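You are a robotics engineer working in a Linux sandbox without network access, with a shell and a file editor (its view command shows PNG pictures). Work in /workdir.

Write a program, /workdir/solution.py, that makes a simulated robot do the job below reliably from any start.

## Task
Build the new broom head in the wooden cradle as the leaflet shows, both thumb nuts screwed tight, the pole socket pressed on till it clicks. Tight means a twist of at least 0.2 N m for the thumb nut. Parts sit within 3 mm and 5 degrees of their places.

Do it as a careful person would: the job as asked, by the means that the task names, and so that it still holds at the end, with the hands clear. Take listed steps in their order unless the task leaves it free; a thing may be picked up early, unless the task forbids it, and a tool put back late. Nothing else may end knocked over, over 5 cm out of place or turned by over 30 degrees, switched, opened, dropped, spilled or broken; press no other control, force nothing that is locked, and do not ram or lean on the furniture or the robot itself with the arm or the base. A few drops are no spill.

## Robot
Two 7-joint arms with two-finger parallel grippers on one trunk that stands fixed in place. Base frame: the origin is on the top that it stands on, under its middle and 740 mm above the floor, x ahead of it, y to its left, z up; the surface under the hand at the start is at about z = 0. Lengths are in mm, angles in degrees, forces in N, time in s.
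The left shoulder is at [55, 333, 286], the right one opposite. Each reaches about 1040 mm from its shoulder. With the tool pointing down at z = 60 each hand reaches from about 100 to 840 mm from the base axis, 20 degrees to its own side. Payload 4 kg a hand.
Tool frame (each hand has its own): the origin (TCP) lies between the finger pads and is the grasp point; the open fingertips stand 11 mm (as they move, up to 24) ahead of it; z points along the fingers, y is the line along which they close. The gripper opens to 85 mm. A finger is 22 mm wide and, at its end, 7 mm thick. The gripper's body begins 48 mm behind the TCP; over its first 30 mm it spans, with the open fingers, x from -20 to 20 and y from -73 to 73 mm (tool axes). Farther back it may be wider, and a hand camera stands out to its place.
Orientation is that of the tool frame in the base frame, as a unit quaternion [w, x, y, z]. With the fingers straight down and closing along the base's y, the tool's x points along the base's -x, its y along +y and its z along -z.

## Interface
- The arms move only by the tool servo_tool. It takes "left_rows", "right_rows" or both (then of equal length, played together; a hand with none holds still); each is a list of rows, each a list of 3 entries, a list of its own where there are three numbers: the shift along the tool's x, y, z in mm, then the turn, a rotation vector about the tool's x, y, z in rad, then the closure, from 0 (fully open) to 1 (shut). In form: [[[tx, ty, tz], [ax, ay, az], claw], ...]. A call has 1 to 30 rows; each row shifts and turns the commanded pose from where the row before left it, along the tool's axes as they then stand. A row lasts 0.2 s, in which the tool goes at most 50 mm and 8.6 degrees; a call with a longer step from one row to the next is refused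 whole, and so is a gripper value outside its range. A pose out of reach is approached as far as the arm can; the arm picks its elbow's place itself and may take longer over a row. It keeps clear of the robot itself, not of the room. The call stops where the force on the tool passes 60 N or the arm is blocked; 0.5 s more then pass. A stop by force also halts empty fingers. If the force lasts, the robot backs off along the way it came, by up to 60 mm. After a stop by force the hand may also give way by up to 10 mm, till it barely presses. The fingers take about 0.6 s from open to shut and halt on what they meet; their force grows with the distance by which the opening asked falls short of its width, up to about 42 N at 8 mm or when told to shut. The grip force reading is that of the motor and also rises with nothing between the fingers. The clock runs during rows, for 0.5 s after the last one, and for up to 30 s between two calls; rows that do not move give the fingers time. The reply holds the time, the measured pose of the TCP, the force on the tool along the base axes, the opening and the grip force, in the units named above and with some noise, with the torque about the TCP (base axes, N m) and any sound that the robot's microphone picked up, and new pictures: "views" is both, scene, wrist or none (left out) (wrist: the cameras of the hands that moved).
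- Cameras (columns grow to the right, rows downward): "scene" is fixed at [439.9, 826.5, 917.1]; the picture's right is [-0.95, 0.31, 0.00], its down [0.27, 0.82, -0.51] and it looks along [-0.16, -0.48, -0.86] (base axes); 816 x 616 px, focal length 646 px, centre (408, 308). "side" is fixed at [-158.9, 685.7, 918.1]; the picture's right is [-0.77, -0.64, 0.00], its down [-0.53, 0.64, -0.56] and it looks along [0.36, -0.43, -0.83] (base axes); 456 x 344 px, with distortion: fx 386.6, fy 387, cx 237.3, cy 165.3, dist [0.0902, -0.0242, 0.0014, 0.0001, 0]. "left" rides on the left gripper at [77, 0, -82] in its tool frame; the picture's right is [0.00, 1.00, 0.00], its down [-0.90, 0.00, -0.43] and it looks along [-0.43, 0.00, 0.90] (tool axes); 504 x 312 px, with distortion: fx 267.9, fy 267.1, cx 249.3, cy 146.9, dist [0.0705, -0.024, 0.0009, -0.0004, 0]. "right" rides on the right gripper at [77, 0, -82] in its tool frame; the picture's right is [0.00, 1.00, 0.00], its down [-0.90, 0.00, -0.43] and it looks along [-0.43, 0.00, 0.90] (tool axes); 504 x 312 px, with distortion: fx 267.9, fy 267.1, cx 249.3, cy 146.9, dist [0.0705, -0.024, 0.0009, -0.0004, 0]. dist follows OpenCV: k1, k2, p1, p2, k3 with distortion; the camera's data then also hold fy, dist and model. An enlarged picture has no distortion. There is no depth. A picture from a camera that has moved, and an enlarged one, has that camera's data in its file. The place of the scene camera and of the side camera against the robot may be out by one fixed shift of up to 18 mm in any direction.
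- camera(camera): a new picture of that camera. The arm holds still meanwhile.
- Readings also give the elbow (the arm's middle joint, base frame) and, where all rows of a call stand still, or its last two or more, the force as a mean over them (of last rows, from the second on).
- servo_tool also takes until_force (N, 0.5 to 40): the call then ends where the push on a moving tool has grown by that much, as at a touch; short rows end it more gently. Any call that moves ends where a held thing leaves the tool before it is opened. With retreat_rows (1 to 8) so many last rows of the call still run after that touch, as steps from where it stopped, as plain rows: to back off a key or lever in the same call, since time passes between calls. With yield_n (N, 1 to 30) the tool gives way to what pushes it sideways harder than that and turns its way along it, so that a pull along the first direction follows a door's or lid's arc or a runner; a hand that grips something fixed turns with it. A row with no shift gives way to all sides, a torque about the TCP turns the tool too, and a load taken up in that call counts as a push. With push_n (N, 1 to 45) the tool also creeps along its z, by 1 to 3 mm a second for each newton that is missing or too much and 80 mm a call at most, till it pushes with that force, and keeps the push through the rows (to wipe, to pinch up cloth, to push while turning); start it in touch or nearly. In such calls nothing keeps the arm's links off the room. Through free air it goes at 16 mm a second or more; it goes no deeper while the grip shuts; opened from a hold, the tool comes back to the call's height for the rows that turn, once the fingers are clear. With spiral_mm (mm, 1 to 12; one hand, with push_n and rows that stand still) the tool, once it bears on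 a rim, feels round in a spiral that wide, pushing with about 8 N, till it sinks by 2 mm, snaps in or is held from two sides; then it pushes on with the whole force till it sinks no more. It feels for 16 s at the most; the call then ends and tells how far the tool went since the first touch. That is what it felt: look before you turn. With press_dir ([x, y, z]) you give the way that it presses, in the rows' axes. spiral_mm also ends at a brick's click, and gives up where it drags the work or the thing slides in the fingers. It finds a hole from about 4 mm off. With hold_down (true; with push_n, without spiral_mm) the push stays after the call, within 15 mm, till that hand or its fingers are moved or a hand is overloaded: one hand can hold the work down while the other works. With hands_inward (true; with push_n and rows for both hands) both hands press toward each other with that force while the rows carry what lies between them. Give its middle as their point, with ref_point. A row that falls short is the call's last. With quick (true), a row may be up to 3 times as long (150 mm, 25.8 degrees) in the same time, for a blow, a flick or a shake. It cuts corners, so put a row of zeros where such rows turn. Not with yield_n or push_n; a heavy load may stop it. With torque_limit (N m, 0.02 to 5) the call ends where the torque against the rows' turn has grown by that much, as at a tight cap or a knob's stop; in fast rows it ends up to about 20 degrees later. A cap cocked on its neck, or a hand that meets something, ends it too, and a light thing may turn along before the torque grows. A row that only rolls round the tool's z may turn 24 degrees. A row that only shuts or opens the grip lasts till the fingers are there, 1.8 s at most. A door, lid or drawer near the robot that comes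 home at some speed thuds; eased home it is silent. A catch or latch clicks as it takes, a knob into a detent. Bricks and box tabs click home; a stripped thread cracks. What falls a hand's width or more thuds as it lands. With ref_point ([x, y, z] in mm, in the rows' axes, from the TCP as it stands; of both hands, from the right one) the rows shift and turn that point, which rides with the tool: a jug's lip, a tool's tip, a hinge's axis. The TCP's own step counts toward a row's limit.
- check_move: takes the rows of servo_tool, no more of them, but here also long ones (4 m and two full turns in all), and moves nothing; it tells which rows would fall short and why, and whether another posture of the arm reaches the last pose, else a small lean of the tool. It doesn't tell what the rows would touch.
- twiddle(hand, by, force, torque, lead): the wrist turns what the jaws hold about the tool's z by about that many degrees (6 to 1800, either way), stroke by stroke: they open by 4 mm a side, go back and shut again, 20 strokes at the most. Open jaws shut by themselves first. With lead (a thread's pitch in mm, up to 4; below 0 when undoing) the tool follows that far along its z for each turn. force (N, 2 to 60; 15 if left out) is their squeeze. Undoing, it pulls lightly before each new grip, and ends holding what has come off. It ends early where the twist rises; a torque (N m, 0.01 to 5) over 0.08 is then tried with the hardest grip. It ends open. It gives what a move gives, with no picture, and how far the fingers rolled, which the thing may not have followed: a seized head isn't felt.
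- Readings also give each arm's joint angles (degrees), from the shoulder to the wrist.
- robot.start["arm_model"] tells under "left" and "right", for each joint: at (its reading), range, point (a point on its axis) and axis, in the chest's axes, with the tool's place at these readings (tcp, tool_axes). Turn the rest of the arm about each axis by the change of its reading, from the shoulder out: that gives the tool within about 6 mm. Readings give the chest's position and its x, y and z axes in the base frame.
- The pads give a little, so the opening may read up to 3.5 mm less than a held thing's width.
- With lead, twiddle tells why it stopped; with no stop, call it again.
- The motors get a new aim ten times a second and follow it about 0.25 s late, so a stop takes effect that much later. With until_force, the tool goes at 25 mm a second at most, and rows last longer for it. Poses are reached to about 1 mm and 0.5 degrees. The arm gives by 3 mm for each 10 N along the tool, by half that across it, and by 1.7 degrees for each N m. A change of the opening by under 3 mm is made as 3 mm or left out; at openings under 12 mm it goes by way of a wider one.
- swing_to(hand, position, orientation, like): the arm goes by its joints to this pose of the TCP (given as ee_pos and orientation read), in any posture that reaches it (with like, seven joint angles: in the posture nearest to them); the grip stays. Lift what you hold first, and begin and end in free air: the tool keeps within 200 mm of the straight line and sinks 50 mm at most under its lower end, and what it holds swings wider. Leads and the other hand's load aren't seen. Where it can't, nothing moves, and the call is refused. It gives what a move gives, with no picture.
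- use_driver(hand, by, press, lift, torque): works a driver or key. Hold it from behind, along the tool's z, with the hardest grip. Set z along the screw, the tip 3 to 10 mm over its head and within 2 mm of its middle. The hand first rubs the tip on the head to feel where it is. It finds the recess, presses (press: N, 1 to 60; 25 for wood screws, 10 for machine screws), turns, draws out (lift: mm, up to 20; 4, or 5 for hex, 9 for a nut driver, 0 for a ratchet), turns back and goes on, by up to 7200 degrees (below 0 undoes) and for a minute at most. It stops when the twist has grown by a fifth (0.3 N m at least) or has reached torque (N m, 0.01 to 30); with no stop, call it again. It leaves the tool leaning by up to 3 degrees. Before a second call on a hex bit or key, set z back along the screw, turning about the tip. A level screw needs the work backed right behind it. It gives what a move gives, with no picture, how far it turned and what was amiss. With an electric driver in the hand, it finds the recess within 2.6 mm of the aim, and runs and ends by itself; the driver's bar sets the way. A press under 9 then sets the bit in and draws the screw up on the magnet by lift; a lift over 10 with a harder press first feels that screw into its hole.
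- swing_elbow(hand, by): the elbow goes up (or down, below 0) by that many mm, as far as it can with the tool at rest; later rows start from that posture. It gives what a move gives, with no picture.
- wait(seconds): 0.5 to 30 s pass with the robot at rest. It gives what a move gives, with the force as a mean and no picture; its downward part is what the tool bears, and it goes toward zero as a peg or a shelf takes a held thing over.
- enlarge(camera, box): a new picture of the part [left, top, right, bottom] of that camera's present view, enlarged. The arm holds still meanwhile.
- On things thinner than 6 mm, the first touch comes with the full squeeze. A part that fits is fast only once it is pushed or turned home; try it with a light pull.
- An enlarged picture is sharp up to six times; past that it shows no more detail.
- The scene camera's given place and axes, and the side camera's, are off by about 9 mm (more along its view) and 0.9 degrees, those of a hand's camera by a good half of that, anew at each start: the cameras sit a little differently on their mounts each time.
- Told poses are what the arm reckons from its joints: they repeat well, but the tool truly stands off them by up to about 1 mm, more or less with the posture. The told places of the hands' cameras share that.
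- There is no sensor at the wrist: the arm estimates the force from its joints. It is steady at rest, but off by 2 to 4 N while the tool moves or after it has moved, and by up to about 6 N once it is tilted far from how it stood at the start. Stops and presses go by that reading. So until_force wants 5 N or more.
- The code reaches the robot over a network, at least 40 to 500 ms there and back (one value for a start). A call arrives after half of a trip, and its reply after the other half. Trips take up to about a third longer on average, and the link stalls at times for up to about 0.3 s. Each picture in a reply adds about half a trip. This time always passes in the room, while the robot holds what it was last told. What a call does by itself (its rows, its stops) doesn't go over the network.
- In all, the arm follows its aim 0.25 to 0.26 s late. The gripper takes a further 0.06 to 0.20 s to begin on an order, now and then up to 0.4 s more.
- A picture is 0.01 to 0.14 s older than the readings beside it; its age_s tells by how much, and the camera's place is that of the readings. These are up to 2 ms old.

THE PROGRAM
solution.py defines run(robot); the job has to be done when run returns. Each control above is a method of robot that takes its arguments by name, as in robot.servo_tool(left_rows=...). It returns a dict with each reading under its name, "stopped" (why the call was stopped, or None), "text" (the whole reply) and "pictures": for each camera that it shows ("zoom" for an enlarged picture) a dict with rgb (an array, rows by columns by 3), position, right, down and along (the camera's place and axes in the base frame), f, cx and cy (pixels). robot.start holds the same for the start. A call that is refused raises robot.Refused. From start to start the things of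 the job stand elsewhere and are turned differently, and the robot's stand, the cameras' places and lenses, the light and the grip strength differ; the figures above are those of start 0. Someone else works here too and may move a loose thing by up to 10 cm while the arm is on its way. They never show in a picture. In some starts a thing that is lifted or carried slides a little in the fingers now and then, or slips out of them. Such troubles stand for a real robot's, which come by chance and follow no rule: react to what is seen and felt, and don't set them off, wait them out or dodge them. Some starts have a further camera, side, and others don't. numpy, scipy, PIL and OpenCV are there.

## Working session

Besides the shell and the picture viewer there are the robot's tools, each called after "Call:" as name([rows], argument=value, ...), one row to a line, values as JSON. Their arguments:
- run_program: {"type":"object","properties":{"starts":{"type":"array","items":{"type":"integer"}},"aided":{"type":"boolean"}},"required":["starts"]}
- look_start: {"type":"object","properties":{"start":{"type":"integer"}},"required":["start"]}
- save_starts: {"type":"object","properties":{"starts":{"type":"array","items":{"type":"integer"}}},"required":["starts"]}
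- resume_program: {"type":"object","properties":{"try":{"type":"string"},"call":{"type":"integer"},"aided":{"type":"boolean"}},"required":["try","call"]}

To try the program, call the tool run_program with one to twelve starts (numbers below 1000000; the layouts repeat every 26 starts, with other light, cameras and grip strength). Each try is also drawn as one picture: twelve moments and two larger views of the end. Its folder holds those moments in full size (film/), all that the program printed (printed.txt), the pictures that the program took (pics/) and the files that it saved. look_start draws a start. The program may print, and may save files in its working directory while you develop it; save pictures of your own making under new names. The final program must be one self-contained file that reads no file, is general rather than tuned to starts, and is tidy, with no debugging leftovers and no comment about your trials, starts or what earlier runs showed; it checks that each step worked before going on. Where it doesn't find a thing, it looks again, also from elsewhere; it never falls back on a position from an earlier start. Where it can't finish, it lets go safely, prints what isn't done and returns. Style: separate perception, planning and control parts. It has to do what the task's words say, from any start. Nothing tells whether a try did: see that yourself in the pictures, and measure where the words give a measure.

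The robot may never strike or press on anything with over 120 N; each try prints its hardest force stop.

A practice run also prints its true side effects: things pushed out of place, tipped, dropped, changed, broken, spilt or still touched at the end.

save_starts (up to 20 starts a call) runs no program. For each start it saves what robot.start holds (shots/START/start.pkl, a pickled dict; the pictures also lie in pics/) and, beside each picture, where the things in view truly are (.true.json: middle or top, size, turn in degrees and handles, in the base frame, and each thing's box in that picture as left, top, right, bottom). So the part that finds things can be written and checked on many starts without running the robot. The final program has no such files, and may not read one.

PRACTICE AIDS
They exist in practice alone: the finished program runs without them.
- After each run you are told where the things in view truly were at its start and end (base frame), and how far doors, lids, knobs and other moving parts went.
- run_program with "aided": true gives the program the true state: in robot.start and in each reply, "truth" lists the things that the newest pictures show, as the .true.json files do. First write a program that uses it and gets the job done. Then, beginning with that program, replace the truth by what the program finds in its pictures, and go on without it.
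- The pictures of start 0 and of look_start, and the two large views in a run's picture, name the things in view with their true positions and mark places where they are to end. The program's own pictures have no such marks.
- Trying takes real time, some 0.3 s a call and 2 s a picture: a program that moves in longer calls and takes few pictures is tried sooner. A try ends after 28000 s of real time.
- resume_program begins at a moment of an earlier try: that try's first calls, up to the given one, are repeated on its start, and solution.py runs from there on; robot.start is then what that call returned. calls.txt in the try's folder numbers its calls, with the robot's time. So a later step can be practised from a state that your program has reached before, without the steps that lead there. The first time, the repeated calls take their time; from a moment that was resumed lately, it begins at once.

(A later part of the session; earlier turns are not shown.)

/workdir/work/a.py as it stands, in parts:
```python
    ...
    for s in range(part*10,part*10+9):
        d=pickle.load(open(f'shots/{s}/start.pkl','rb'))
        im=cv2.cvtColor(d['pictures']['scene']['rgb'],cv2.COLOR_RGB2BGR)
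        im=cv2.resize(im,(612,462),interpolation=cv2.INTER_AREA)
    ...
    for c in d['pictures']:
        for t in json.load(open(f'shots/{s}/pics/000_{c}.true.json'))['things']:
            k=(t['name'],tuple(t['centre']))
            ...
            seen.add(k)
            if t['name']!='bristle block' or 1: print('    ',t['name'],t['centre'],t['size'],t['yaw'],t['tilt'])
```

View /workdir/work/leaf.png

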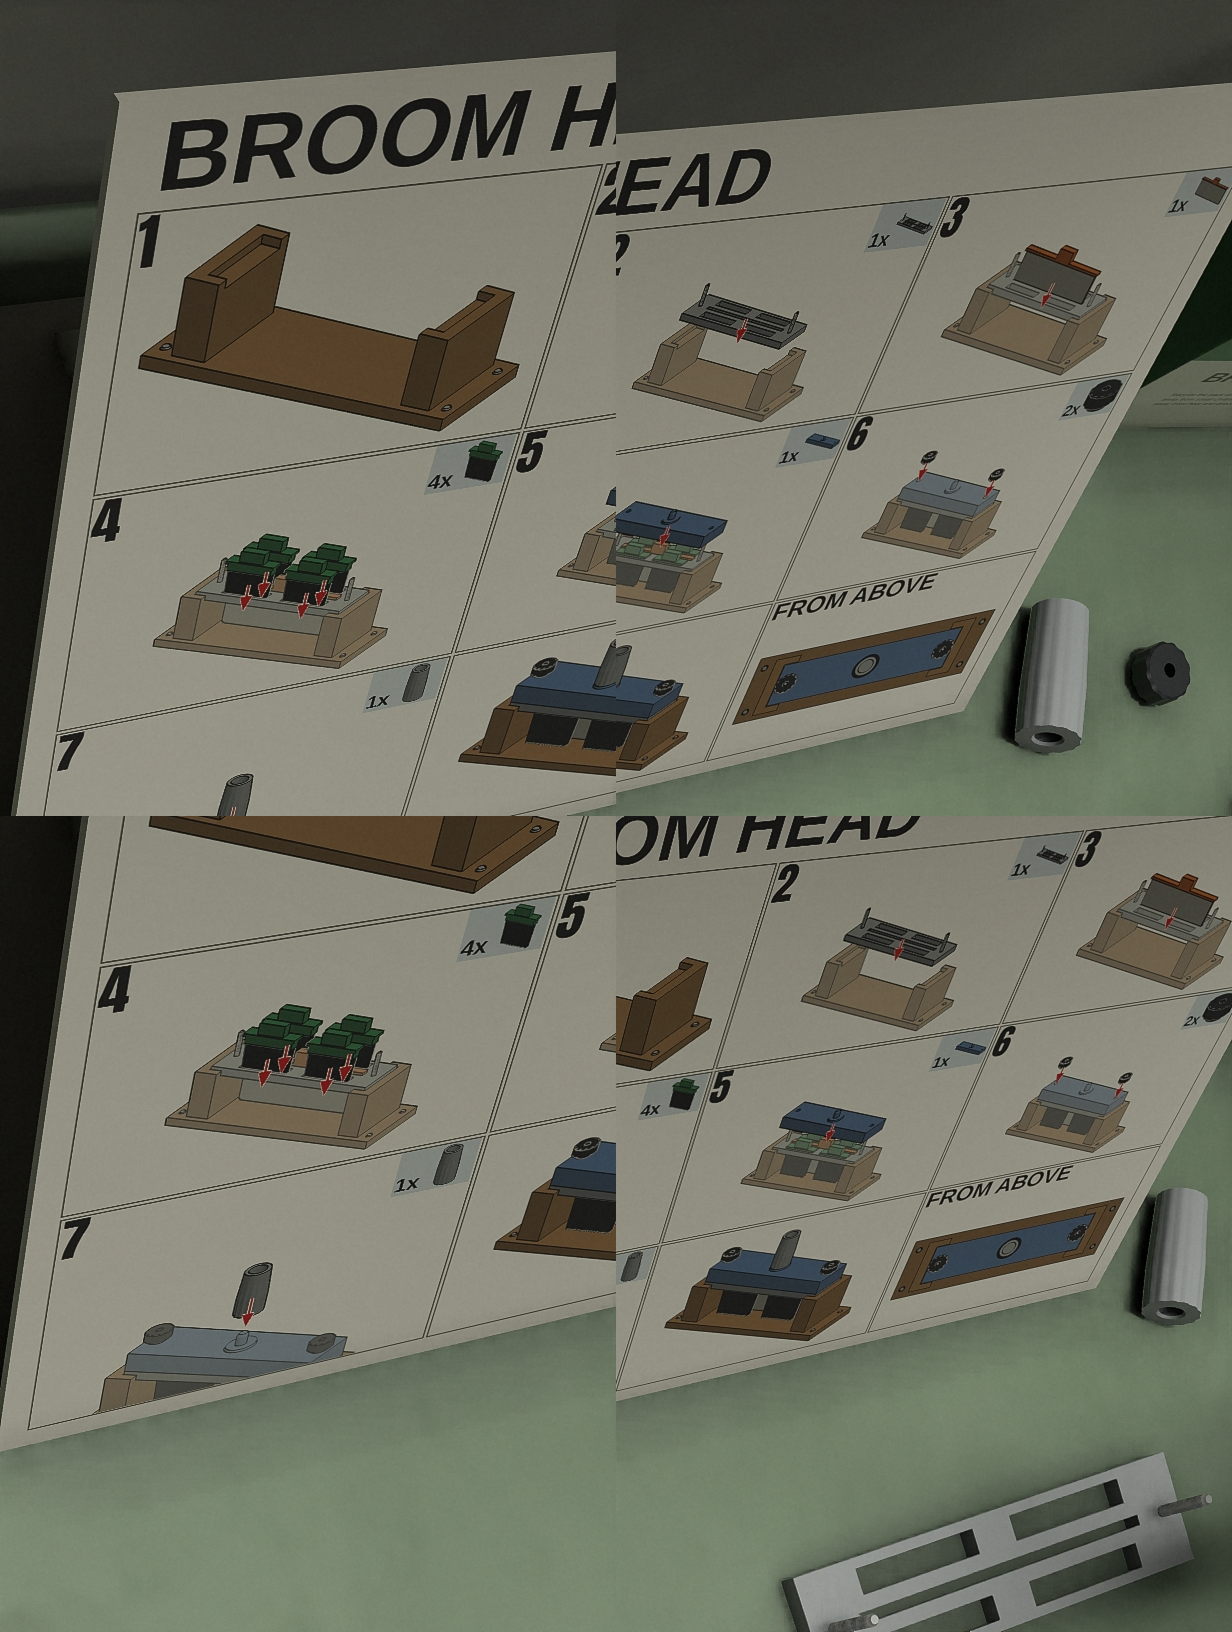

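View /workdir/work/all0.png

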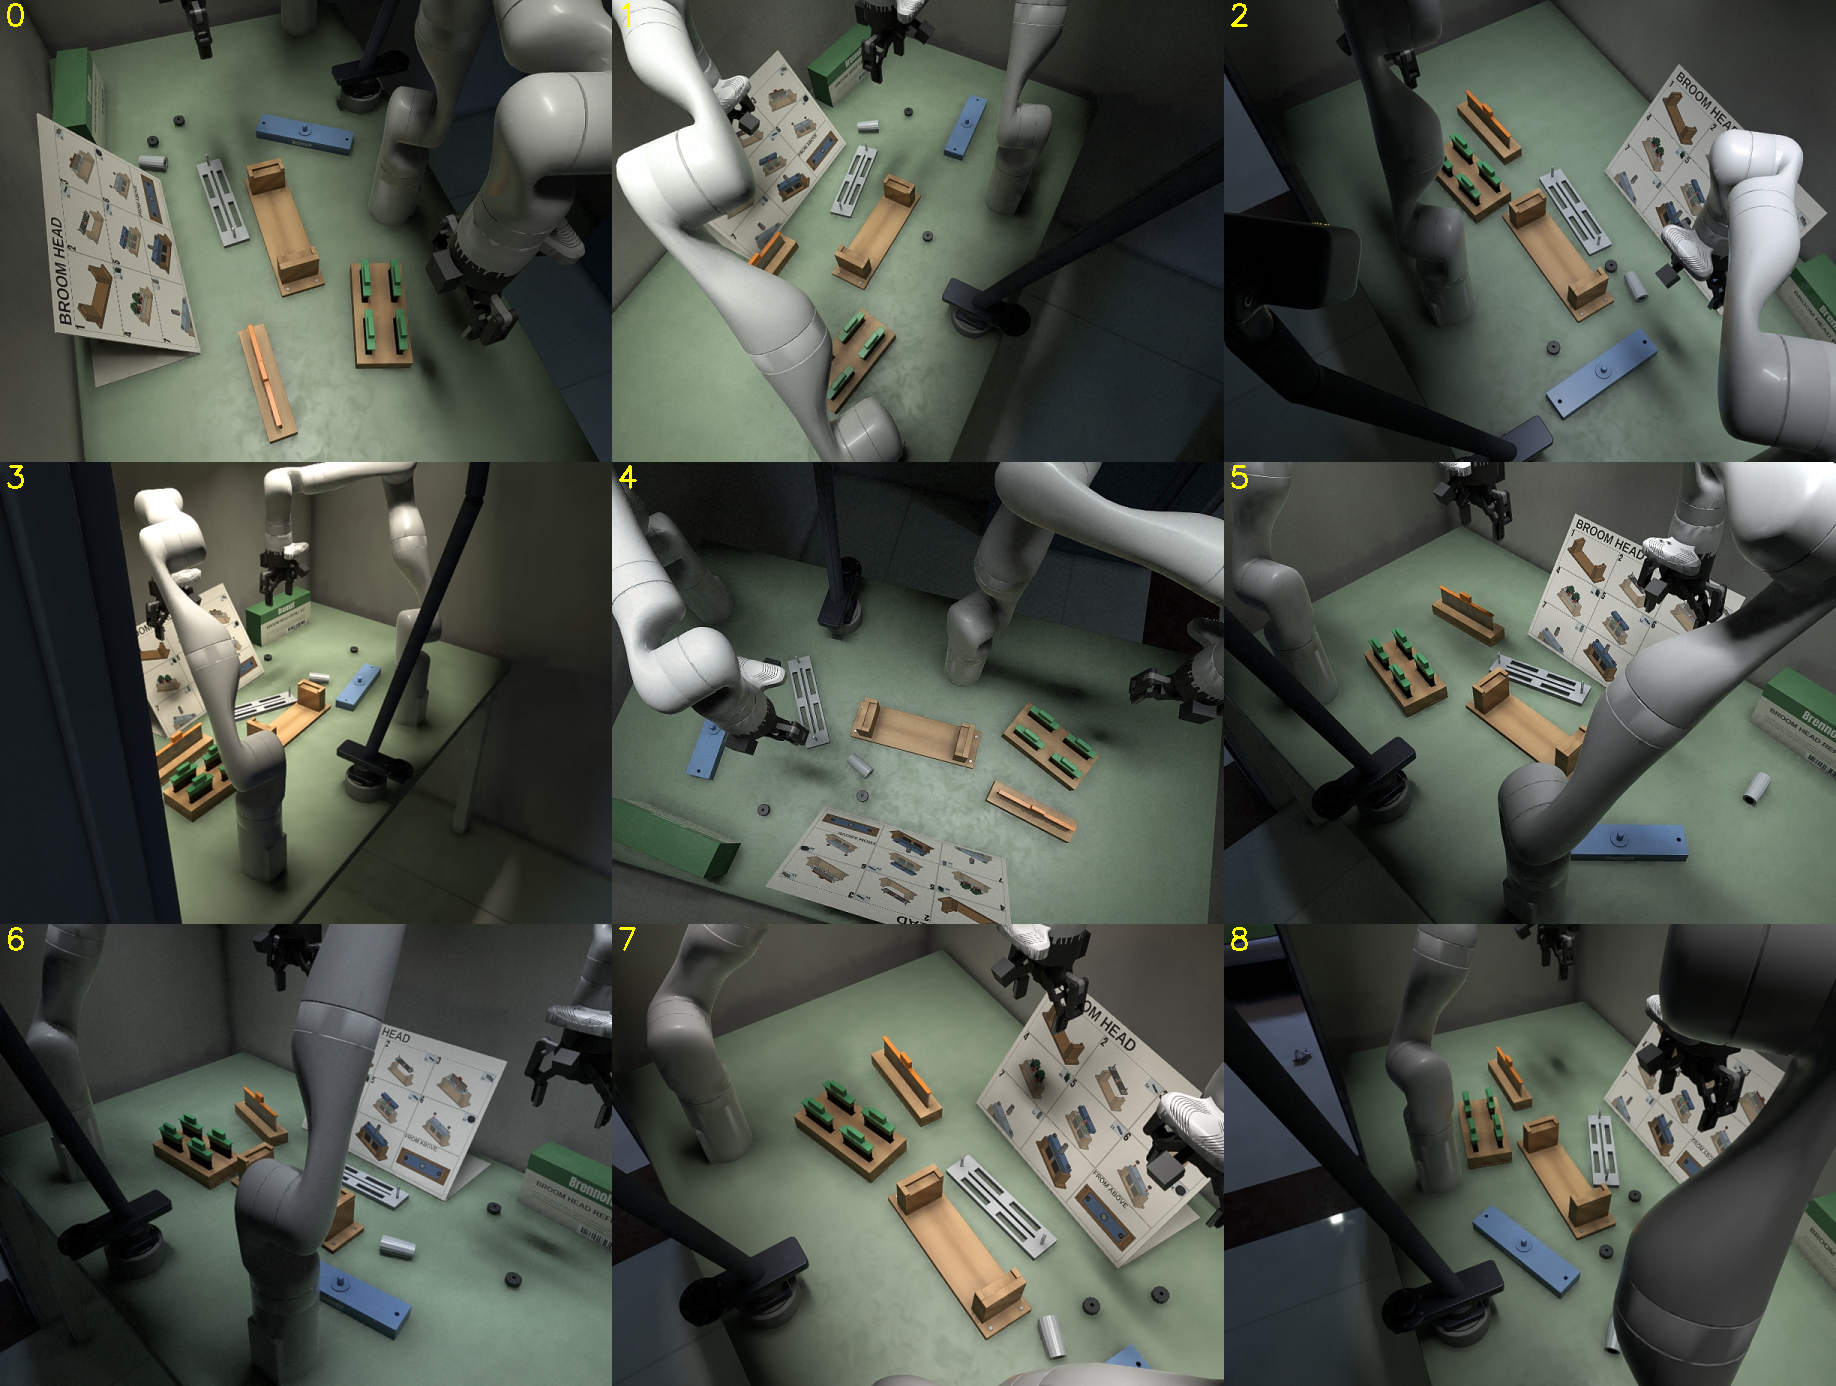

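```bash
cd /workdir; python3 -c "import matplotlib; print(matplotlib.__version__)"; python3 -c "import cv2,scipy,numpy; print(cv2.__version__,scipy.__version__,numpy.__version__)"; pip list 2>/dev/null | head -30; cat > work/lay.py <<'E'
import cv2, numpy as np, pickle, json,sys
def things(s):
    d=pickle.load(open(f'shots/{s}/start.pkl','rb'))
    seen={}
    for c in d['pictures']:
        for t in json.load(open(f'shots/{s}/pics/000_{c}.true.json'))['things']:
            seen[(t['name'],tuple(t['centre']))]=t
    return d,list(seen.values())
if __name__=='__main__':
    col={'slotted frame':(200,200,200),'bristle block':(0,200,0),'squeegee strip':(0,128,255),'head cover':(255,100,0),'thumb nut':(255,0,255),'pole socket':(255,255,0),'bristle holder':(50,100,150),'strip holder':(50,100,150),'leaflet':(255,255,255),'refill carton':(0,100,0)}
    L=[];k=0.27
    P=lambda x,y:(int((850-y)*k),int((760-x)*k))
    for s in range(20):
        d,T=things(s)
        im=np.full((int(860*k),int(1600*k),3),30,np.uint8)
        for t in T:
            sz=t['size'];a=np.radians(t['yaw'])
            if t['name']=='pole socket': sz=[30,30]
            u=np.array([np.cos(a),np.sin(a)]);v=np.array([-u[1],u[0]])
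            pts=[P(*(np.array(t['centre'][:2])+u*i*sz[0]/2+v*j*sz[1]/2)) for i,j in((1,1),(1,-1),(-1,-1),(-1,1))]
            cv2.polylines(im,[np.array(pts)],True,col.get(t['name'],(0,0,255)),1)
        for c in((60,330),(60,-330),(0,0)): cv2.circle(im,P(*c),int(47*k),(150,150,150),1)
        for h in('left','right'): cv2.drawMarker(im,P(*d[h+'_ee_pos'][:2]),(0,0,255),0,8)
        cv2.putText(im,str(s),(5,20),0,.7,(0,255,255),2)
        cv2.rectangle(im,(0,0),(im.shape[1]-1,im.shape[0]-1),(90,90,90))
        L.append(im)
    cv2.imwrite('work/lay.png',np.vstack([np.hstack(L[i*4:i*4+4]) for i in range(5)]))
E
python3 work/lay.py; grep -E 'socket|frame|cover|strip \[|leaflet|carton' work/a.txt | sort | awk '{$1=$1};1' | cut -c1-80 | paste - - | head -70; grep -vE 'socket|frame|cover|strip|leaflet|carton|bristle|nut|scene' work/a.txt
```

```text
4.12.0 1.16.1 2.3.5
head cover [103.0, -136.0, 23.0] [228.0, 56.0, 45.0] 13.0 0	head cover [123.0, -77.0, 23.0] [228.0, 56.0, 45.0] 90.0 0
head cover [124.0, 24.0, 23.0] [228.0, 56.0, 45.0] -73.0 0	head cover [145.0, -17.0, 23.0] [228.0, 56.0, 45.0] 119.0 0
head cover [150.0, 79.0, 23.0] [228.0, 56.0, 45.0] -67.0 0	head cover [173.0, 79.0, 23.0] [228.0, 56.0, 45.0] -32.0 0
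head cover [192.0, -349.0, 23.0] [228.0, 56.0, 45.0] -75.0 0	head cover [196.0, -311.0, 23.0] [228.0, 56.0, 45.0] -80.0 0
head cover [216.0, -466.0, 23.0] [228.0, 56.0, 45.0] -170.0 0	head cover [224.0, -371.0, 23.0] [228.0, 56.0, 45.0] 133.0 0
head cover [230.0, -453.0, 23.0] [228.0, 56.0, 45.0] 17.0 0	head cover [234.0, 47.0, 23.0] [228.0, 56.0, 45.0] 3.0 0
head cover [240.0, -370.0, 23.0] [228.0, 56.0, 45.0] -81.0 0	head cover [246.0, -511.0, 23.0] [228.0, 56.0, 45.0] -85.0 0
head cover [251.0, -339.0, 23.0] [228.0, 56.0, 45.0] 174.0 0	head cover [318.0, -391.0, 23.0] [228.0, 56.0, 45.0] -1.0 0
head cover [358.0, -417.0, 23.0] [228.0, 56.0, 45.0] 13.0 0	head cover [362.0, -198.0, 23.0] [228.0, 56.0, 45.0] -178.0 0
head cover [402.0, -376.0, 23.0] [228.0, 56.0, 45.0] 1.0 0	head cover [410.0, -429.0, 23.0] [228.0, 56.0, 45.0] 115.0 0
leaflet [518.0, 196.0, 133.0] [420.0, 193.0, 265.0] -88.0 0	leaflet [563.0, 313.0, 133.0] [420.0, 193.0, 265.0] -91.0 0
leaflet [566.0, -37.0, 133.0] [420.0, 193.0, 265.0] -93.0 0	leaflet [588.0, 235.0, 133.0] [420.0, 193.0, 265.0] -87.0 0
leaflet [595.0, 286.0, 133.0] [420.0, 193.0, 265.0] -88.0 0	leaflet [602.0, -76.0, 133.0] [420.0, 193.0, 265.0] -88.0 0
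leaflet [604.0, -90.0, 133.0] [420.0, 193.0, 265.0] -92.0 0	leaflet [611.0, 228.0, 133.0] [420.0, 193.0, 265.0] -92.0 0
leaflet [612.0, -41.0, 133.0] [420.0, 193.0, 265.0] -86.0 0	leaflet [612.0, -52.0, 133.0] [420.0, 193.0, 265.0] -91.0 0
leaflet [613.0, -16.0, 133.0] [420.0, 193.0, 265.0] -90.0 0	leaflet [619.0, 311.0, 133.0] [420.0, 193.0, 265.0] -89.0 0
leaflet [624.0, -154.0, 133.0] [420.0, 193.0, 265.0] -89.0 0	leaflet [624.0, -90.0, 133.0] [420.0, 193.0, 265.0] -90.0 0
leaflet [624.0, -90.0, 133.0] [420.0, 193.0, 265.0] -90.0 0	leaflet [624.0, 210.0, 133.0] [420.0, 193.0, 265.0] -90.0 0
leaflet [624.0, 210.0, 133.0] [420.0, 193.0, 265.0] -90.0 0	leaflet [625.0, -70.0, 133.0] [420.0, 193.0, 265.0] -89.0 0
leaflet [627.0, -22.0, 133.0] [420.0, 193.0, 265.0] -91.0 0	leaflet [627.0, -68.0, 133.0] [420.0, 193.0, 265.0] -89.0 0
pole socket [113.0, -186.0, 15.0] [30.0, 30.0, 60.0] -115.0 93	pole socket [115.0, 75.0, 15.0] [30.0, 30.0, 60.0] -47.0 93
pole socket [118.0, -240.0, 15.0] [30.0, 30.0, 60.0] 80.0 93	pole socket [223.0, -134.0, 15.0] [30.0, 30.0, 60.0] -132.0 93
pole socket [234.0, 118.0, 15.0] [30.0, 30.0, 60.0] 75.0 93	pole socket [289.0, -377.0, 15.0] [30.0, 30.0, 60.0] 163.0 93
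pole socket [297.0, -221.0, 14.0] [30.0, 30.0, 60.0] -146.0 93	pole socket [341.0, -293.0, 15.0] [30.0, 30.0, 60.0] -113.0 93
pole socket [343.0, -318.0, 15.0] [30.0, 30.0, 60.0] -63.0 93	pole socket [356.0, 156.0, 15.0] [30.0, 30.0, 60.0] -116.0 93
pole socket [360.0, -261.0, 15.0] [30.0, 30.0, 60.0] -142.0 93	pole socket [362.0, -336.0, 15.0] [30.0, 30.0, 60.0] -150.0 93
pole socket [381.0, -404.0, 15.0] [30.0, 30.0, 60.0] -50.0 93	pole socket [384.0, -243.0, 15.0] [30.0, 30.0, 60.0] 176.0 93
pole socket [398.0, 161.0, 15.0] [30.0, 30.0, 60.0] 78.0 93	pole socket [420.0, -296.0, 15.0] [30.0, 30.0, 60.0] 151.0 93
pole socket [487.0, -494.0, 15.0] [30.0, 30.0, 60.0] -176.0 93	pole socket [500.0, -380.0, 15.0] [30.0, 30.0, 60.0] 31.0 93
pole socket [524.0, -136.0, 15.0] [30.0, 30.0, 60.0] 69.0 93	pole socket [531.0, 52.0, 15.0] [30.0, 30.0, 60.0] -27.0 93
refill carton [560.0, -230.0, 60.0] [250.0, 70.0, 120.0] -96.0 0	refill carton [610.0, -180.0, 60.0] [250.0, 70.0, 120.0] -96.0 0
refill carton [660.0, -130.0, 60.0] [250.0, 70.0, 120.0] -96.0 0	refill carton [660.0, -130.0, 60.0] [250.0, 70.0, 120.0] -96.0 0
refill carton [660.0, -480.0, 60.0] [250.0, 70.0, 120.0] -96.0 0	refill carton [660.0, -530.0, 60.0] [250.0, 70.0, 120.0] -96.0 0
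refill carton [660.0, -530.0, 60.0] [250.0, 70.0, 120.0] -96.0 0	refill carton [660.0, -530.0, 60.0] [250.0, 70.0, 120.0] -96.0 0
refill carton [660.0, -530.0, 60.0] [250.0, 70.0, 120.0] -96.0 0	refill carton [660.0, -530.0, 60.0] [250.0, 70.0, 120.0] -96.0 0
refill carton [660.0, -530.0, 60.0] [250.0, 70.0, 120.0] -96.0 0	refill carton [660.0, -530.0, 60.0] [250.0, 70.0, 120.0] -96.0 0
slotted frame [238.0, -13.0, 25.0] [228.0, 56.0, 49.0] -149.0 0	slotted frame [313.0, 194.0, 25.0] [228.0, 56.0, 49.0] -92.0 0
slotted frame [375.0, -56.0, 25.0] [228.0, 56.0, 49.0] -103.0 0	slotted frame [395.0, -83.0, 25.0] [228.0, 56.0, 49.0] -88.0 0
slotted frame [399.0, 386.0, 25.0] [228.0, 56.0, 49.0] -94.0 0	slotted frame [406.0, 201.0, 25.0] [228.0, 56.0, 49.0] -87.0 0
slotted frame [417.0, -57.0, 25.0] [228.0, 56.0, 49.0] -83.0 0	slotted frame [417.0, 179.0, 25.0] [228.0, 56.0, 49.0] -94.0 0
slotted frame [421.0, -97.0, 25.0] [228.0, 56.0, 49.0] -101.0 0	slotted frame [422.0, -2.0, 25.0] [228.0, 56.0, 49.0] -73.0 0
slotted frame [423.0, 103.0, 25.0] [228.0, 56.0, 49.0] 84.0 0	slotted frame [423.0, 206.0, 25.0] [228.0, 56.0, 49.0] 84.0 0
slotted frame [424.0, -114.0, 25.0] [228.0, 56.0, 49.0] -117.0 0	slotted frame [428.0, -29.0, 25.0] [228.0, 56.0, 49.0] -102.0 0
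slotted frame [428.0, 258.0, 25.0] [228.0, 56.0, 49.0] 64.0 0	slotted frame [438.0, -201.0, 25.0] [228.0, 56.0, 49.0] -78.0 0
slotted frame [438.0, -44.0, 25.0] [228.0, 56.0, 49.0] -82.0 0	slotted frame [441.0, -93.0, 25.0] [228.0, 56.0, 49.0] -86.0 0
slotted frame [449.0, -102.0, 25.0] [228.0, 56.0, 49.0] 95.0 0	slotted frame [452.0, -129.0, 25.0] [228.0, 56.0, 49.0] -86.0 0
squeegee strip [310.0, 463.0, 50.0] [176.0, 9.0, 88.0] -101.0 1	squeegee strip [324.0, 572.0, 50.0] [176.0, 9.0, 88.0] -91.0 1
squeegee strip [348.0, 222.0, 50.0] [176.0, 9.0, 88.0] -101.0 1	squeegee strip [350.0, 177.0, 50.0] [176.0, 9.0, 88.0] -72.0 1
squeegee strip [352.0, 682.0, 50.0] [176.0, 9.0, 88.0] -85.0 1	squeegee strip [356.0, 556.0, 50.0] [176.0, 9.0, 88.0] -102.0 1
squeegee strip [379.0, 215.0, 50.0] [176.0, 9.0, 88.0] -101.0 1	squeegee strip [387.0, 245.0, 50.0] [176.0, 9.0, 88.0] -88.0 1
squeegee strip [391.0, 552.0, 50.0] [176.0, 9.0, 88.0] -80.0 1	squeegee strip [396.0, 519.0, 50.0] [176.0, 9.0, 88.0] -126.0 1
squeegee strip [419.0, 609.0, 50.0] [176.0, 9.0, 88.0] -89.0 1	squeegee strip [421.0, 267.0, 50.0] [176.0, 9.0, 88.0] -91.0 1
squeegee strip [431.0, 503.0, 50.0] [176.0, 9.0, 88.0] -91.0 1	squeegee strip [434.0, 190.0, 50.0] [176.0, 9.0, 88.0] -90.0 1
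squeegee strip [438.0, 156.0, 50.0] [176.0, 9.0, 88.0] -106.0 1	squeegee strip [443.0, 258.0, 50.0] [176.0, 9.0, 88.0] -86.0 1
squeegee strip [451.0, 233.0, 50.0] [176.0, 9.0, 88.0] -107.0 1	squeegee strip [459.0, 198.0, 50.0] [176.0, 9.0, 88.0] -103.0 1
squeegee strip [487.0, 134.0, 50.0] [176.0, 9.0, 88.0] -91.0 1	squeegee strip [493.0, 231.0, 50.0] [176.0, 9.0, 88.0] -63.0 1
[(816, 616, 3), (816, 616, 3), (816, 616, 3), (816, 616, 3)]Traceback (most recent call last):
  File "<string>", line 1, in <module>
    import matplotlib; print(matplotlib.__version__)
    ^^^^^^^^^^^^^^^^^
ModuleNotFoundError: No module named 'matplotlib'
```

View /workdir/work/lay.png

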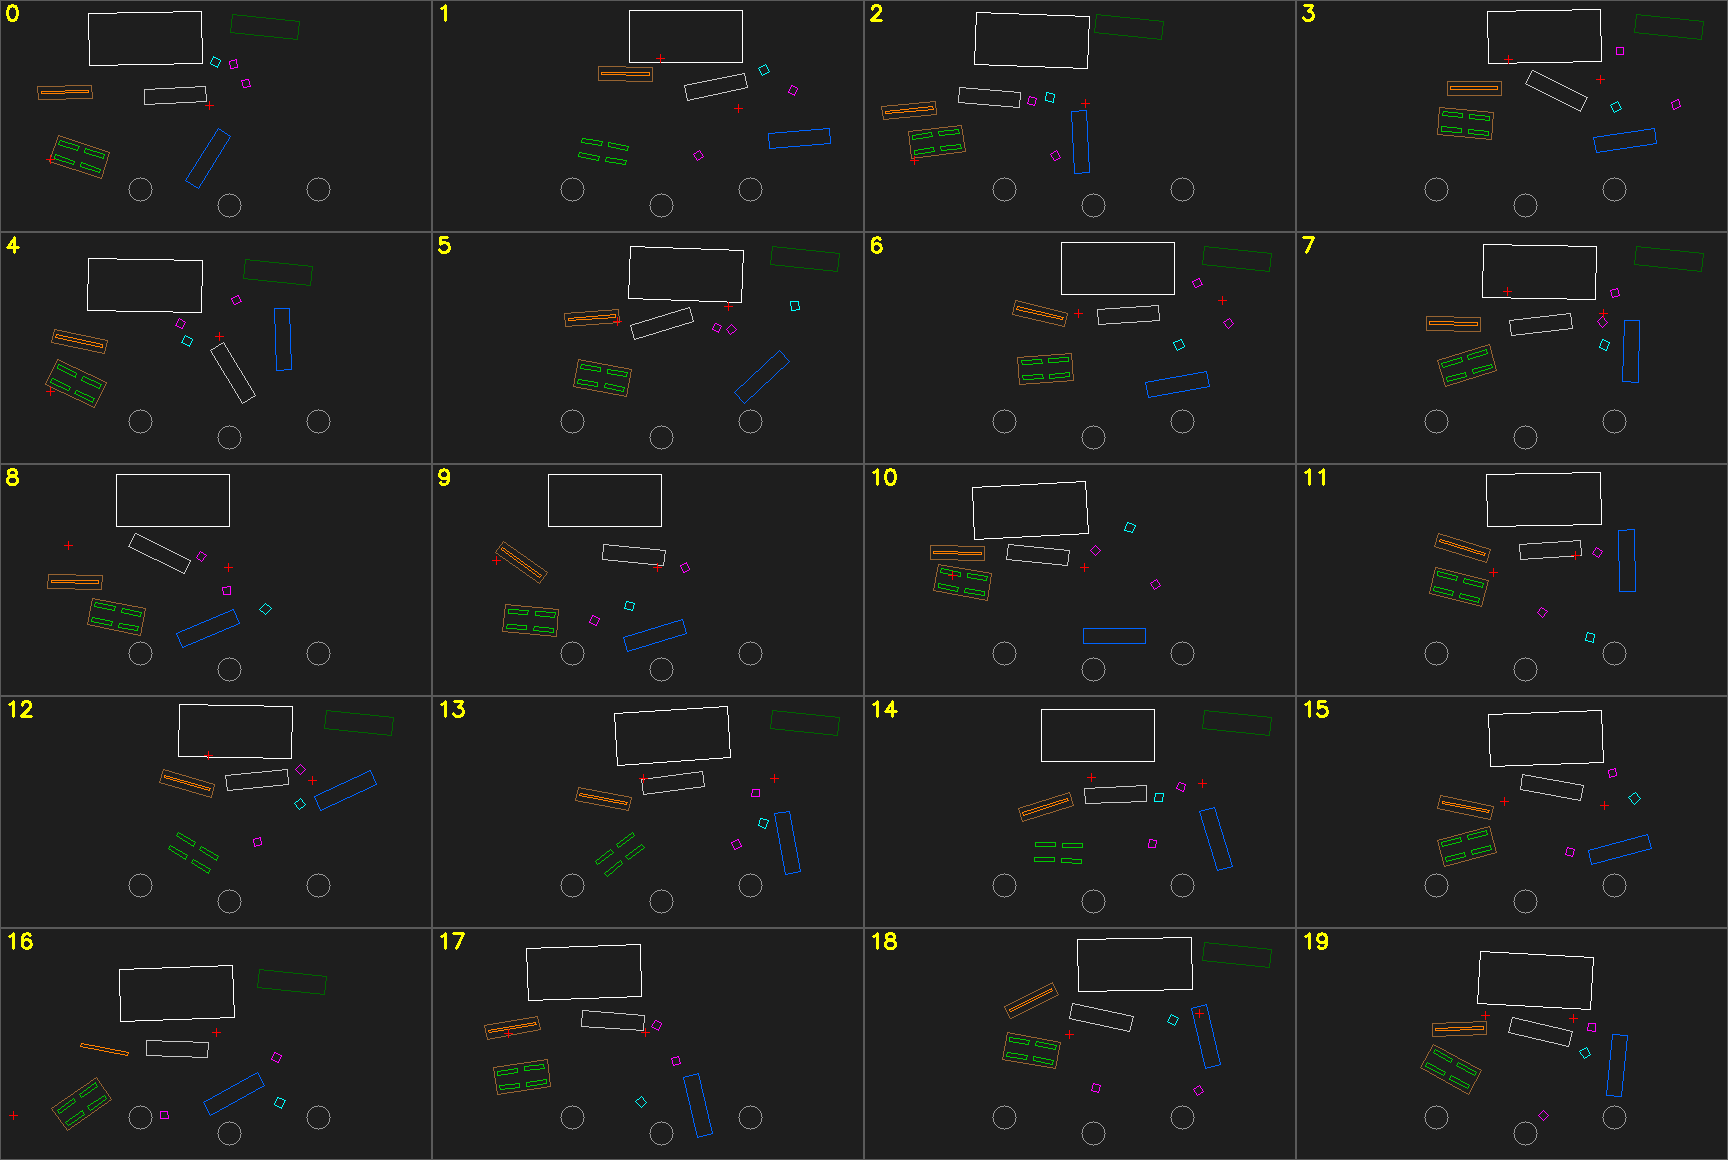

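View /workdir/work/all1.png

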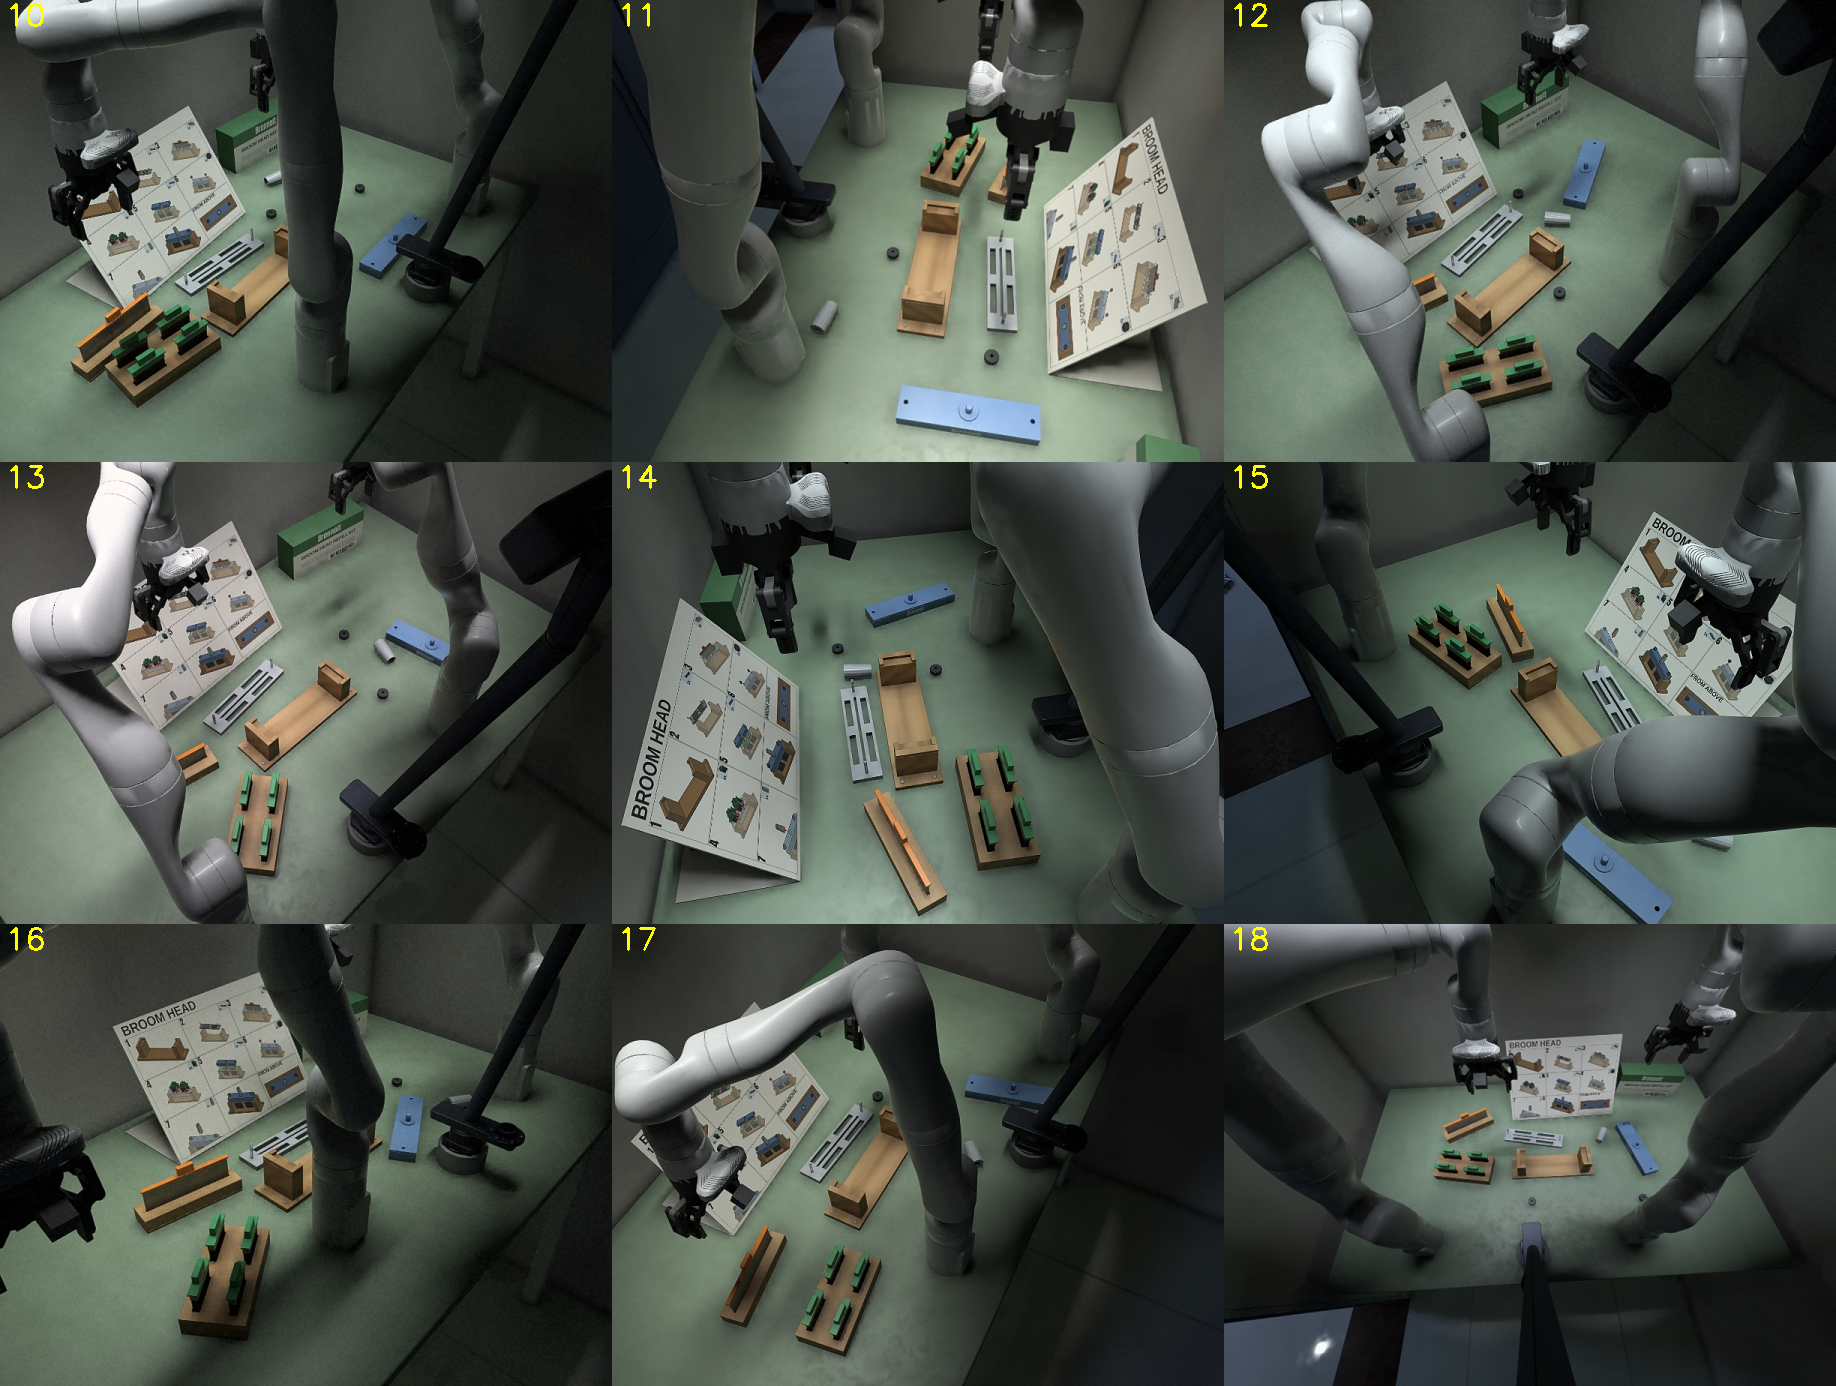

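```bash
cd /workdir; cat > work/b.py <<'E'
import pickle,numpy as np
for s in range(20):
    d=pickle.load(open(f'shots/{s}/start.pkl','rb'))
    print(s,d['left_joint angles'],d['right_joint angles'],d['left_orientation'],d['right_orientation'], d['arm_model']['left']['point'][0],d['arm_model']['right']['point'][0])
    for c in('left','right'):
        p=d['pictures'][c]
        if s<3: print('   ',{k:v for k,v in p.items() if k!='rgb'})
print(list(d))
E
python3 work/b.py; grep -E 'nut' work/a.txt | awk '{print $3,$4}' | paste - - - - - -; cat runs/002_start0/calls.txt; cat runs/002_start0/pics/008_zoom.json
```

```text
0 [-56.9, 5.5, 16.7, 95.9, -1.6, 78.9, -106.1] [53.7, 27.6, 2.1, 65.5, -1.0, 87.0, 128.2] [0.0, 0.001, 1.0, -0.001] [0.0, 0.0, 1.0, 0.0] [60.0, 330.0, -128.3] [60.0, -330.0, -128.3]
    {'position': array([ 93.4, 663.7, 415.9]), 'right': array([ 1.2e-03,  1.0e+00, -9.0e-04]), 'down': array([ 9.028e-01, -7.000e-04,  4.299e-01]), 'along': array([ 0.4299, -0.0014, -0.9028]), 'f': 267.9, 'cx': 249.3, 'cy': 146.9, 'fy': 267.1, 'dist': array([ 0.0705, -0.024 ,  0.0009, -0.0004,  0.    ]), 'model': 'radial', 'age_s': 0.11}
    {'position': array([292.5,  75. , 414.4]), 'right': array([-7.e-04,  1.e+00, -5.e-04]), 'down': array([9.031e-01, 8.000e-04, 4.296e-01]), 'along': array([ 4.296e-01, -1.000e-04, -9.031e-01]), 'f': 267.9, 'cx': 249.3, 'cy': 146.9, 'fy': 267.1, 'dist': array([ 0.0705, -0.024 ,  0.0009, -0.0004,  0.    ]), 'model': 'radial', 'age_s': 0.107}
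1 [29.4, 40.2, -11.2, 47.5, 7.2, 92.8, 142.4] [113.0, -30.9, 67.2, 99.3, 28.3, 93.1, 132.9] [0.0, 0.001, 1.0, 0.0] [0.001, -0.001, 1.0, 0.001] [60.0, 330.0, -128.3] [60.0, -330.0, -128.3]
    {'position': array([466.2,   6.1, 396.4]), 'right': array([2.e-04, 1.e+00, 1.e-04]), 'down': array([ 9.012e-01, -2.000e-04,  4.333e-01]), 'along': array([ 4.333e-01, -1.000e-04, -9.012e-01]), 'f': 267.9, 'cx': 249.3, 'cy': 146.9, 'fy': 267.1, 'dist': array([ 0.0705, -0.024 ,  0.0009, -0.0004,  0.    ]), 'model': 'radial', 'age_s': 0.025}
    {'position': array([ 283.4, -285.5,  442.9]), 'right': array([-0.004 ,  1.    ,  0.0018]), 'down': array([0.9008, 0.0028, 0.4342]), 'along': array([ 0.4342,  0.0033, -0.9008]), 'f': 267.9, 'cx': 249.3, 'cy': 146.9, 'fy': 267.1, 'dist': array([ 0.0705, -0.024 ,  0.0009, -0.0004,  0.    ]), 'model': 'radial', 'age_s': 0.031}
2 [-49.3, 5.5, 25.8, 97.5, -2.5, 77.6, -104.4] [51.3, 24.5, 4.0, 79.9, -1.7, 75.7, 132.6] [0.0, 0.001, 1.0, -0.001] [0.0, 0.001, 1.0, 0.0] [60.0, 330.0, -128.3] [60.0, -330.0, -128.3]
    {'position': array([ 90. , 663.5, 408.8]), 'right': array([ 0.0014,  1.    , -0.0012]), 'down': array([ 9.027e-01, -8.000e-04,  4.302e-01]), 'along': array([ 0.4302, -0.0017, -0.9027]), 'f': 267.9, 'cx': 249.3, 'cy': 146.9, 'fy': 267.1, 'dist': array([ 0.0705, -0.024 ,  0.0009, -0.0004,  0.    ]), 'model': 'radial', 'age_s': 0.023}
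    {'position': array([299.2,  31.6, 362.8]), 'right': array([ 1.8e-03,  1.0e+00, -9.0e-04]), 'down': array([ 0.9025, -0.0012,  0.4309]), 'along': array([ 0.4309, -0.0017, -0.9025]), 'f': 267.9, 'cx': 249.3, 'cy': 146.9, 'fy': 267.1, 'dist': array([ 0.0705, -0.024 ,  0.0009, -0.0004,  0.    ]), 'model': 'radial', 'age_s': 0.027}
3 [17.8, 36.1, -23.1, 60.0, 13.4, 86.2, 142.2] [-39.0, 33.9, -75.3, 92.1, 33.2, 80.0, 140.1] [0.001, -0.001, 1.0, -0.001] [0.001, 0.0, 1.0, 0.0] [60.0, 330.0, -128.3] [60.0, -330.0, -128.3]
4 [-48.9, 4.8, 25.8, 92.2, -2.2, 83.4, -105.2] [49.6, 24.2, 0.7, 75.3, -0.3, 80.5, 131.1] [0.001, 0.0, 1.0, 0.0] [0.0, -0.001, 1.0, 0.0] [60.0, 330.0, -128.3] [60.0, -330.0, -128.3]
5 [-17.5, 23.8, -61.1, 87.9, 20.9, 80.7, 135.0] [-31.0, 33.1, -69.4, 86.6, 30.8, 81.7, 140.4] [0.0, 0.0, 1.0, 0.0] [0.0, 0.0, 1.0, 0.002] [60.0, 330.0, -128.3] [60.0, -330.0, -128.3]
6 [22.4, 24.9, -20.9, 63.6, 8.6, 92.9, 138.9] [12.8, 28.0, 50.7, 80.7, -21.6, 81.3, -142.2] [0.0, 0.0, 1.0, 0.0] [0.0, 0.0, 1.0, 0.0] [60.0, 330.0, -128.3] [60.0, -330.0, -128.3]
7 [16.2, 36.2, -26.7, 58.8, 15.4, 88.1, 141.3] [-42.8, 33.8, -84.4, 84.2, 33.7, 91.7, 140.6] [0.0, 0.0, 1.0, 0.0] [0.001, 0.0, 1.0, 0.0] [60.0, 330.0, -128.3] [60.0, -330.0, -128.3]
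8 [-15.0, 25.3, 29.6, 79.2, -12.4, 78.8, -135.4] [47.6, 20.4, 1.7, 74.3, -0.6, 85.2, 134.0] [0.0, -0.001, 1.0, 0.0] [0.001, 0.0, 1.0, 0.001] [60.0, 330.0, -128.3] [60.0, -330.0, -128.3]
9 [-22.1, 18.4, 25.1, 77.6, -7.7, 85.6, -133.4] [50.0, 21.3, 4.2, 73.1, -1.5, 85.7, 134.0] [0.0, 0.0, 1.0, 0.0] [0.0, 0.0, 1.0, 0.0] [60.0, 330.0, -128.3] [60.0, -330.0, -128.3]
10 [-16.8, 3.9, 19.3, 89.8, -1.3, 86.5, -143.9] [51.4, 23.2, 4.2, 65.8, -1.7, 91.1, 132.4] [0.0, 0.0, 1.0, 0.0] [0.0, 0.0, 1.0, 0.0] [60.0, 330.0, -128.3] [60.0, -330.0, -128.3]
11 [11.7, 8.3, -27.6, 85.7, 3.8, 87.0, 140.7] [-13.6, 15.5, -46.2, 87.3, 11.2, 82.0, 146.9] [0.0, 0.0, 1.0, 0.0] [0.0, 0.0, 1.0, 0.0] [60.0, 330.0, -128.3] [60.0, -330.0, -128.3]
12 [13.5, 35.6, -28.4, 63.0, 16.2, 84.9, 141.3] [-48.1, 36.5, -88.7, 90.9, 36.6, 88.5, 138.6] [0.0, -0.001, 1.0, 0.0] [0.0, -0.001, 1.0, 0.0] [60.0, 330.0, -128.3] [60.0, -330.0, -128.3]
13 [7.8, 28.4, -46.2, 67.0, 20.1, 92.2, 130.5] [38.8, 24.3, 78.3, 85.2, -23.7, 89.5, -141.3] [0.001, -0.001, 1.0, -0.001] [0.0, -0.001, 1.0, -0.001] [60.0, 330.0, -128.3] [60.0, -330.0, -128.3]
14 [29.7, 29.8, -18.5, 54.5, 9.2, 96.9, 135.0] [35.5, 15.4, 61.0, 94.9, -13.8, 77.8, -152.4] [0.0, -0.001, 1.0, 0.0] [0.001, -0.001, 1.0, 0.0] [60.0, 330.0, -128.3] [60.0, -330.0, -128.3]
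15 [25.6, 13.0, -17.0, 88.3, 3.8, 79.2, 137.2] [111.1, -31.6, 65.3, 100.1, 28.5, 93.8, 132.6] [0.0, 0.0, 1.0, -0.001] [0.0, 0.0, 1.0, 0.0] [60.0, 330.0, -128.3] [60.0, -330.0, -128.3]
16 [-77.2, 23.1, 19.0, 79.2, -7.5, 79.0, -83.8] [49.7, 26.5, -0.7, 78.5, 0.3, 75.1, 129.5] [0.0, 0.0, 1.0, 0.0] [0.0, 0.001, 1.0, -0.001] [60.0, 330.0, -128.3] [60.0, -330.0, -128.3]
17 [-21.9, 10.9, 19.5, 90.5, -3.7, 79.3, -138.4] [51.6, 27.2, 0.5, 75.1, -0.2, 77.7, 128.9] [0.0, -0.001, 1.0, 0.0] [0.0, 0.0, 1.0, 0.0] [60.0, 330.0, -128.3] [60.0, -330.0, -128.3]
18 [24.4, 11.5, -17.2, 87.1, 3.4, 81.8, 138.3] [36.1, 14.8, 60.2, 88.8, -12.9, 83.9, -155.3] [0.0, 0.0, 1.0, 0.0] [-0.001, 0.0, 1.0, 0.0] [60.0, 330.0, -128.3] [60.0, -330.0, -128.3]
19 [3.4, 17.0, -31.3, 79.6, 8.7, 85.8, 145.8] [-12.5, 16.6, -48.1, 82.3, 12.3, 86.5, 144.9] [0.0, 0.0, 1.0, 0.0] [0.001, -0.001, 1.0, 0.0] [60.0, 330.0, -128.3] [60.0, -330.0, -128.3]
['stopped', 'text', 'clock', 'left_ee_pos', 'left_orientation', 'left_ft_force', 'left_moment', 'left_gripper_width', 'left_grip_force', 'left_joint angles', 'left_elbow', 'right_ee_pos', 'right_orientation', 'right_ft_force', 'right_moment', 'right_gripper_width', 'right_grip_force', 'right_joint angles', 'right_elbow', 'chest position', 'chest axes', 'pictures', 'arm_model']
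[522.0, -15.0,	[451.0, -61.0,	[424.0, -487.0,	[184.0, -137.0,	[385.0, 228.0,	[183.0, 141.0,
[373.0, -558.0,	[571.0, -350.0,	[508.0, -25.0,	[420.0, 181.0,	[399.0, -258.0,	[404.0, -205.0,
[571.0, -385.0,	[422.0, -501.0,	[534.0, -331.0,	[427.0, -286.0,	[417.0, 105.0,	[291.0, 11.0,
[181.0, 248.0,	[377.0, -87.0,	[315.0, -231.0,	[440.0, -7.0,	[433.0, -266.0,	[211.0, -62.0,
[218.0, -104.0,	[487.0, -262.0,	[210.0, -278.0,	[401.0, -349.0,	[212.0, -218.0,	[424.0, -325.0,
[183.0, -164.0,	[475.0, -322.0,	[281.0, -174.0,	[68.0, 241.0,	[268.0, -53.0,	[399.0, 17.0,
[166.0, -8.0,	[158.0, -390.0,	[65.0, -66.0,	[393.0, -246.0,		
1 0.1 s enlarge
2 0.2 s enlarge
3 0.3 s enlarge
4 0.4 s enlarge
5 0.5 s enlarge
6 0.6 s enlarge
7 0.7 s enlarge
8 0.8 s enlarge
{"position": [439.9, 826.5, 917.1], "right": [-0.951, 0.3092, 0.0], "down": [0.266, 0.8183, -0.5095], "along": [-0.1575, -0.4846, -0.8605], "f": 3982.5, "cx": 1566.1, "cy": 1034.9, "age_s": 0.09}
```

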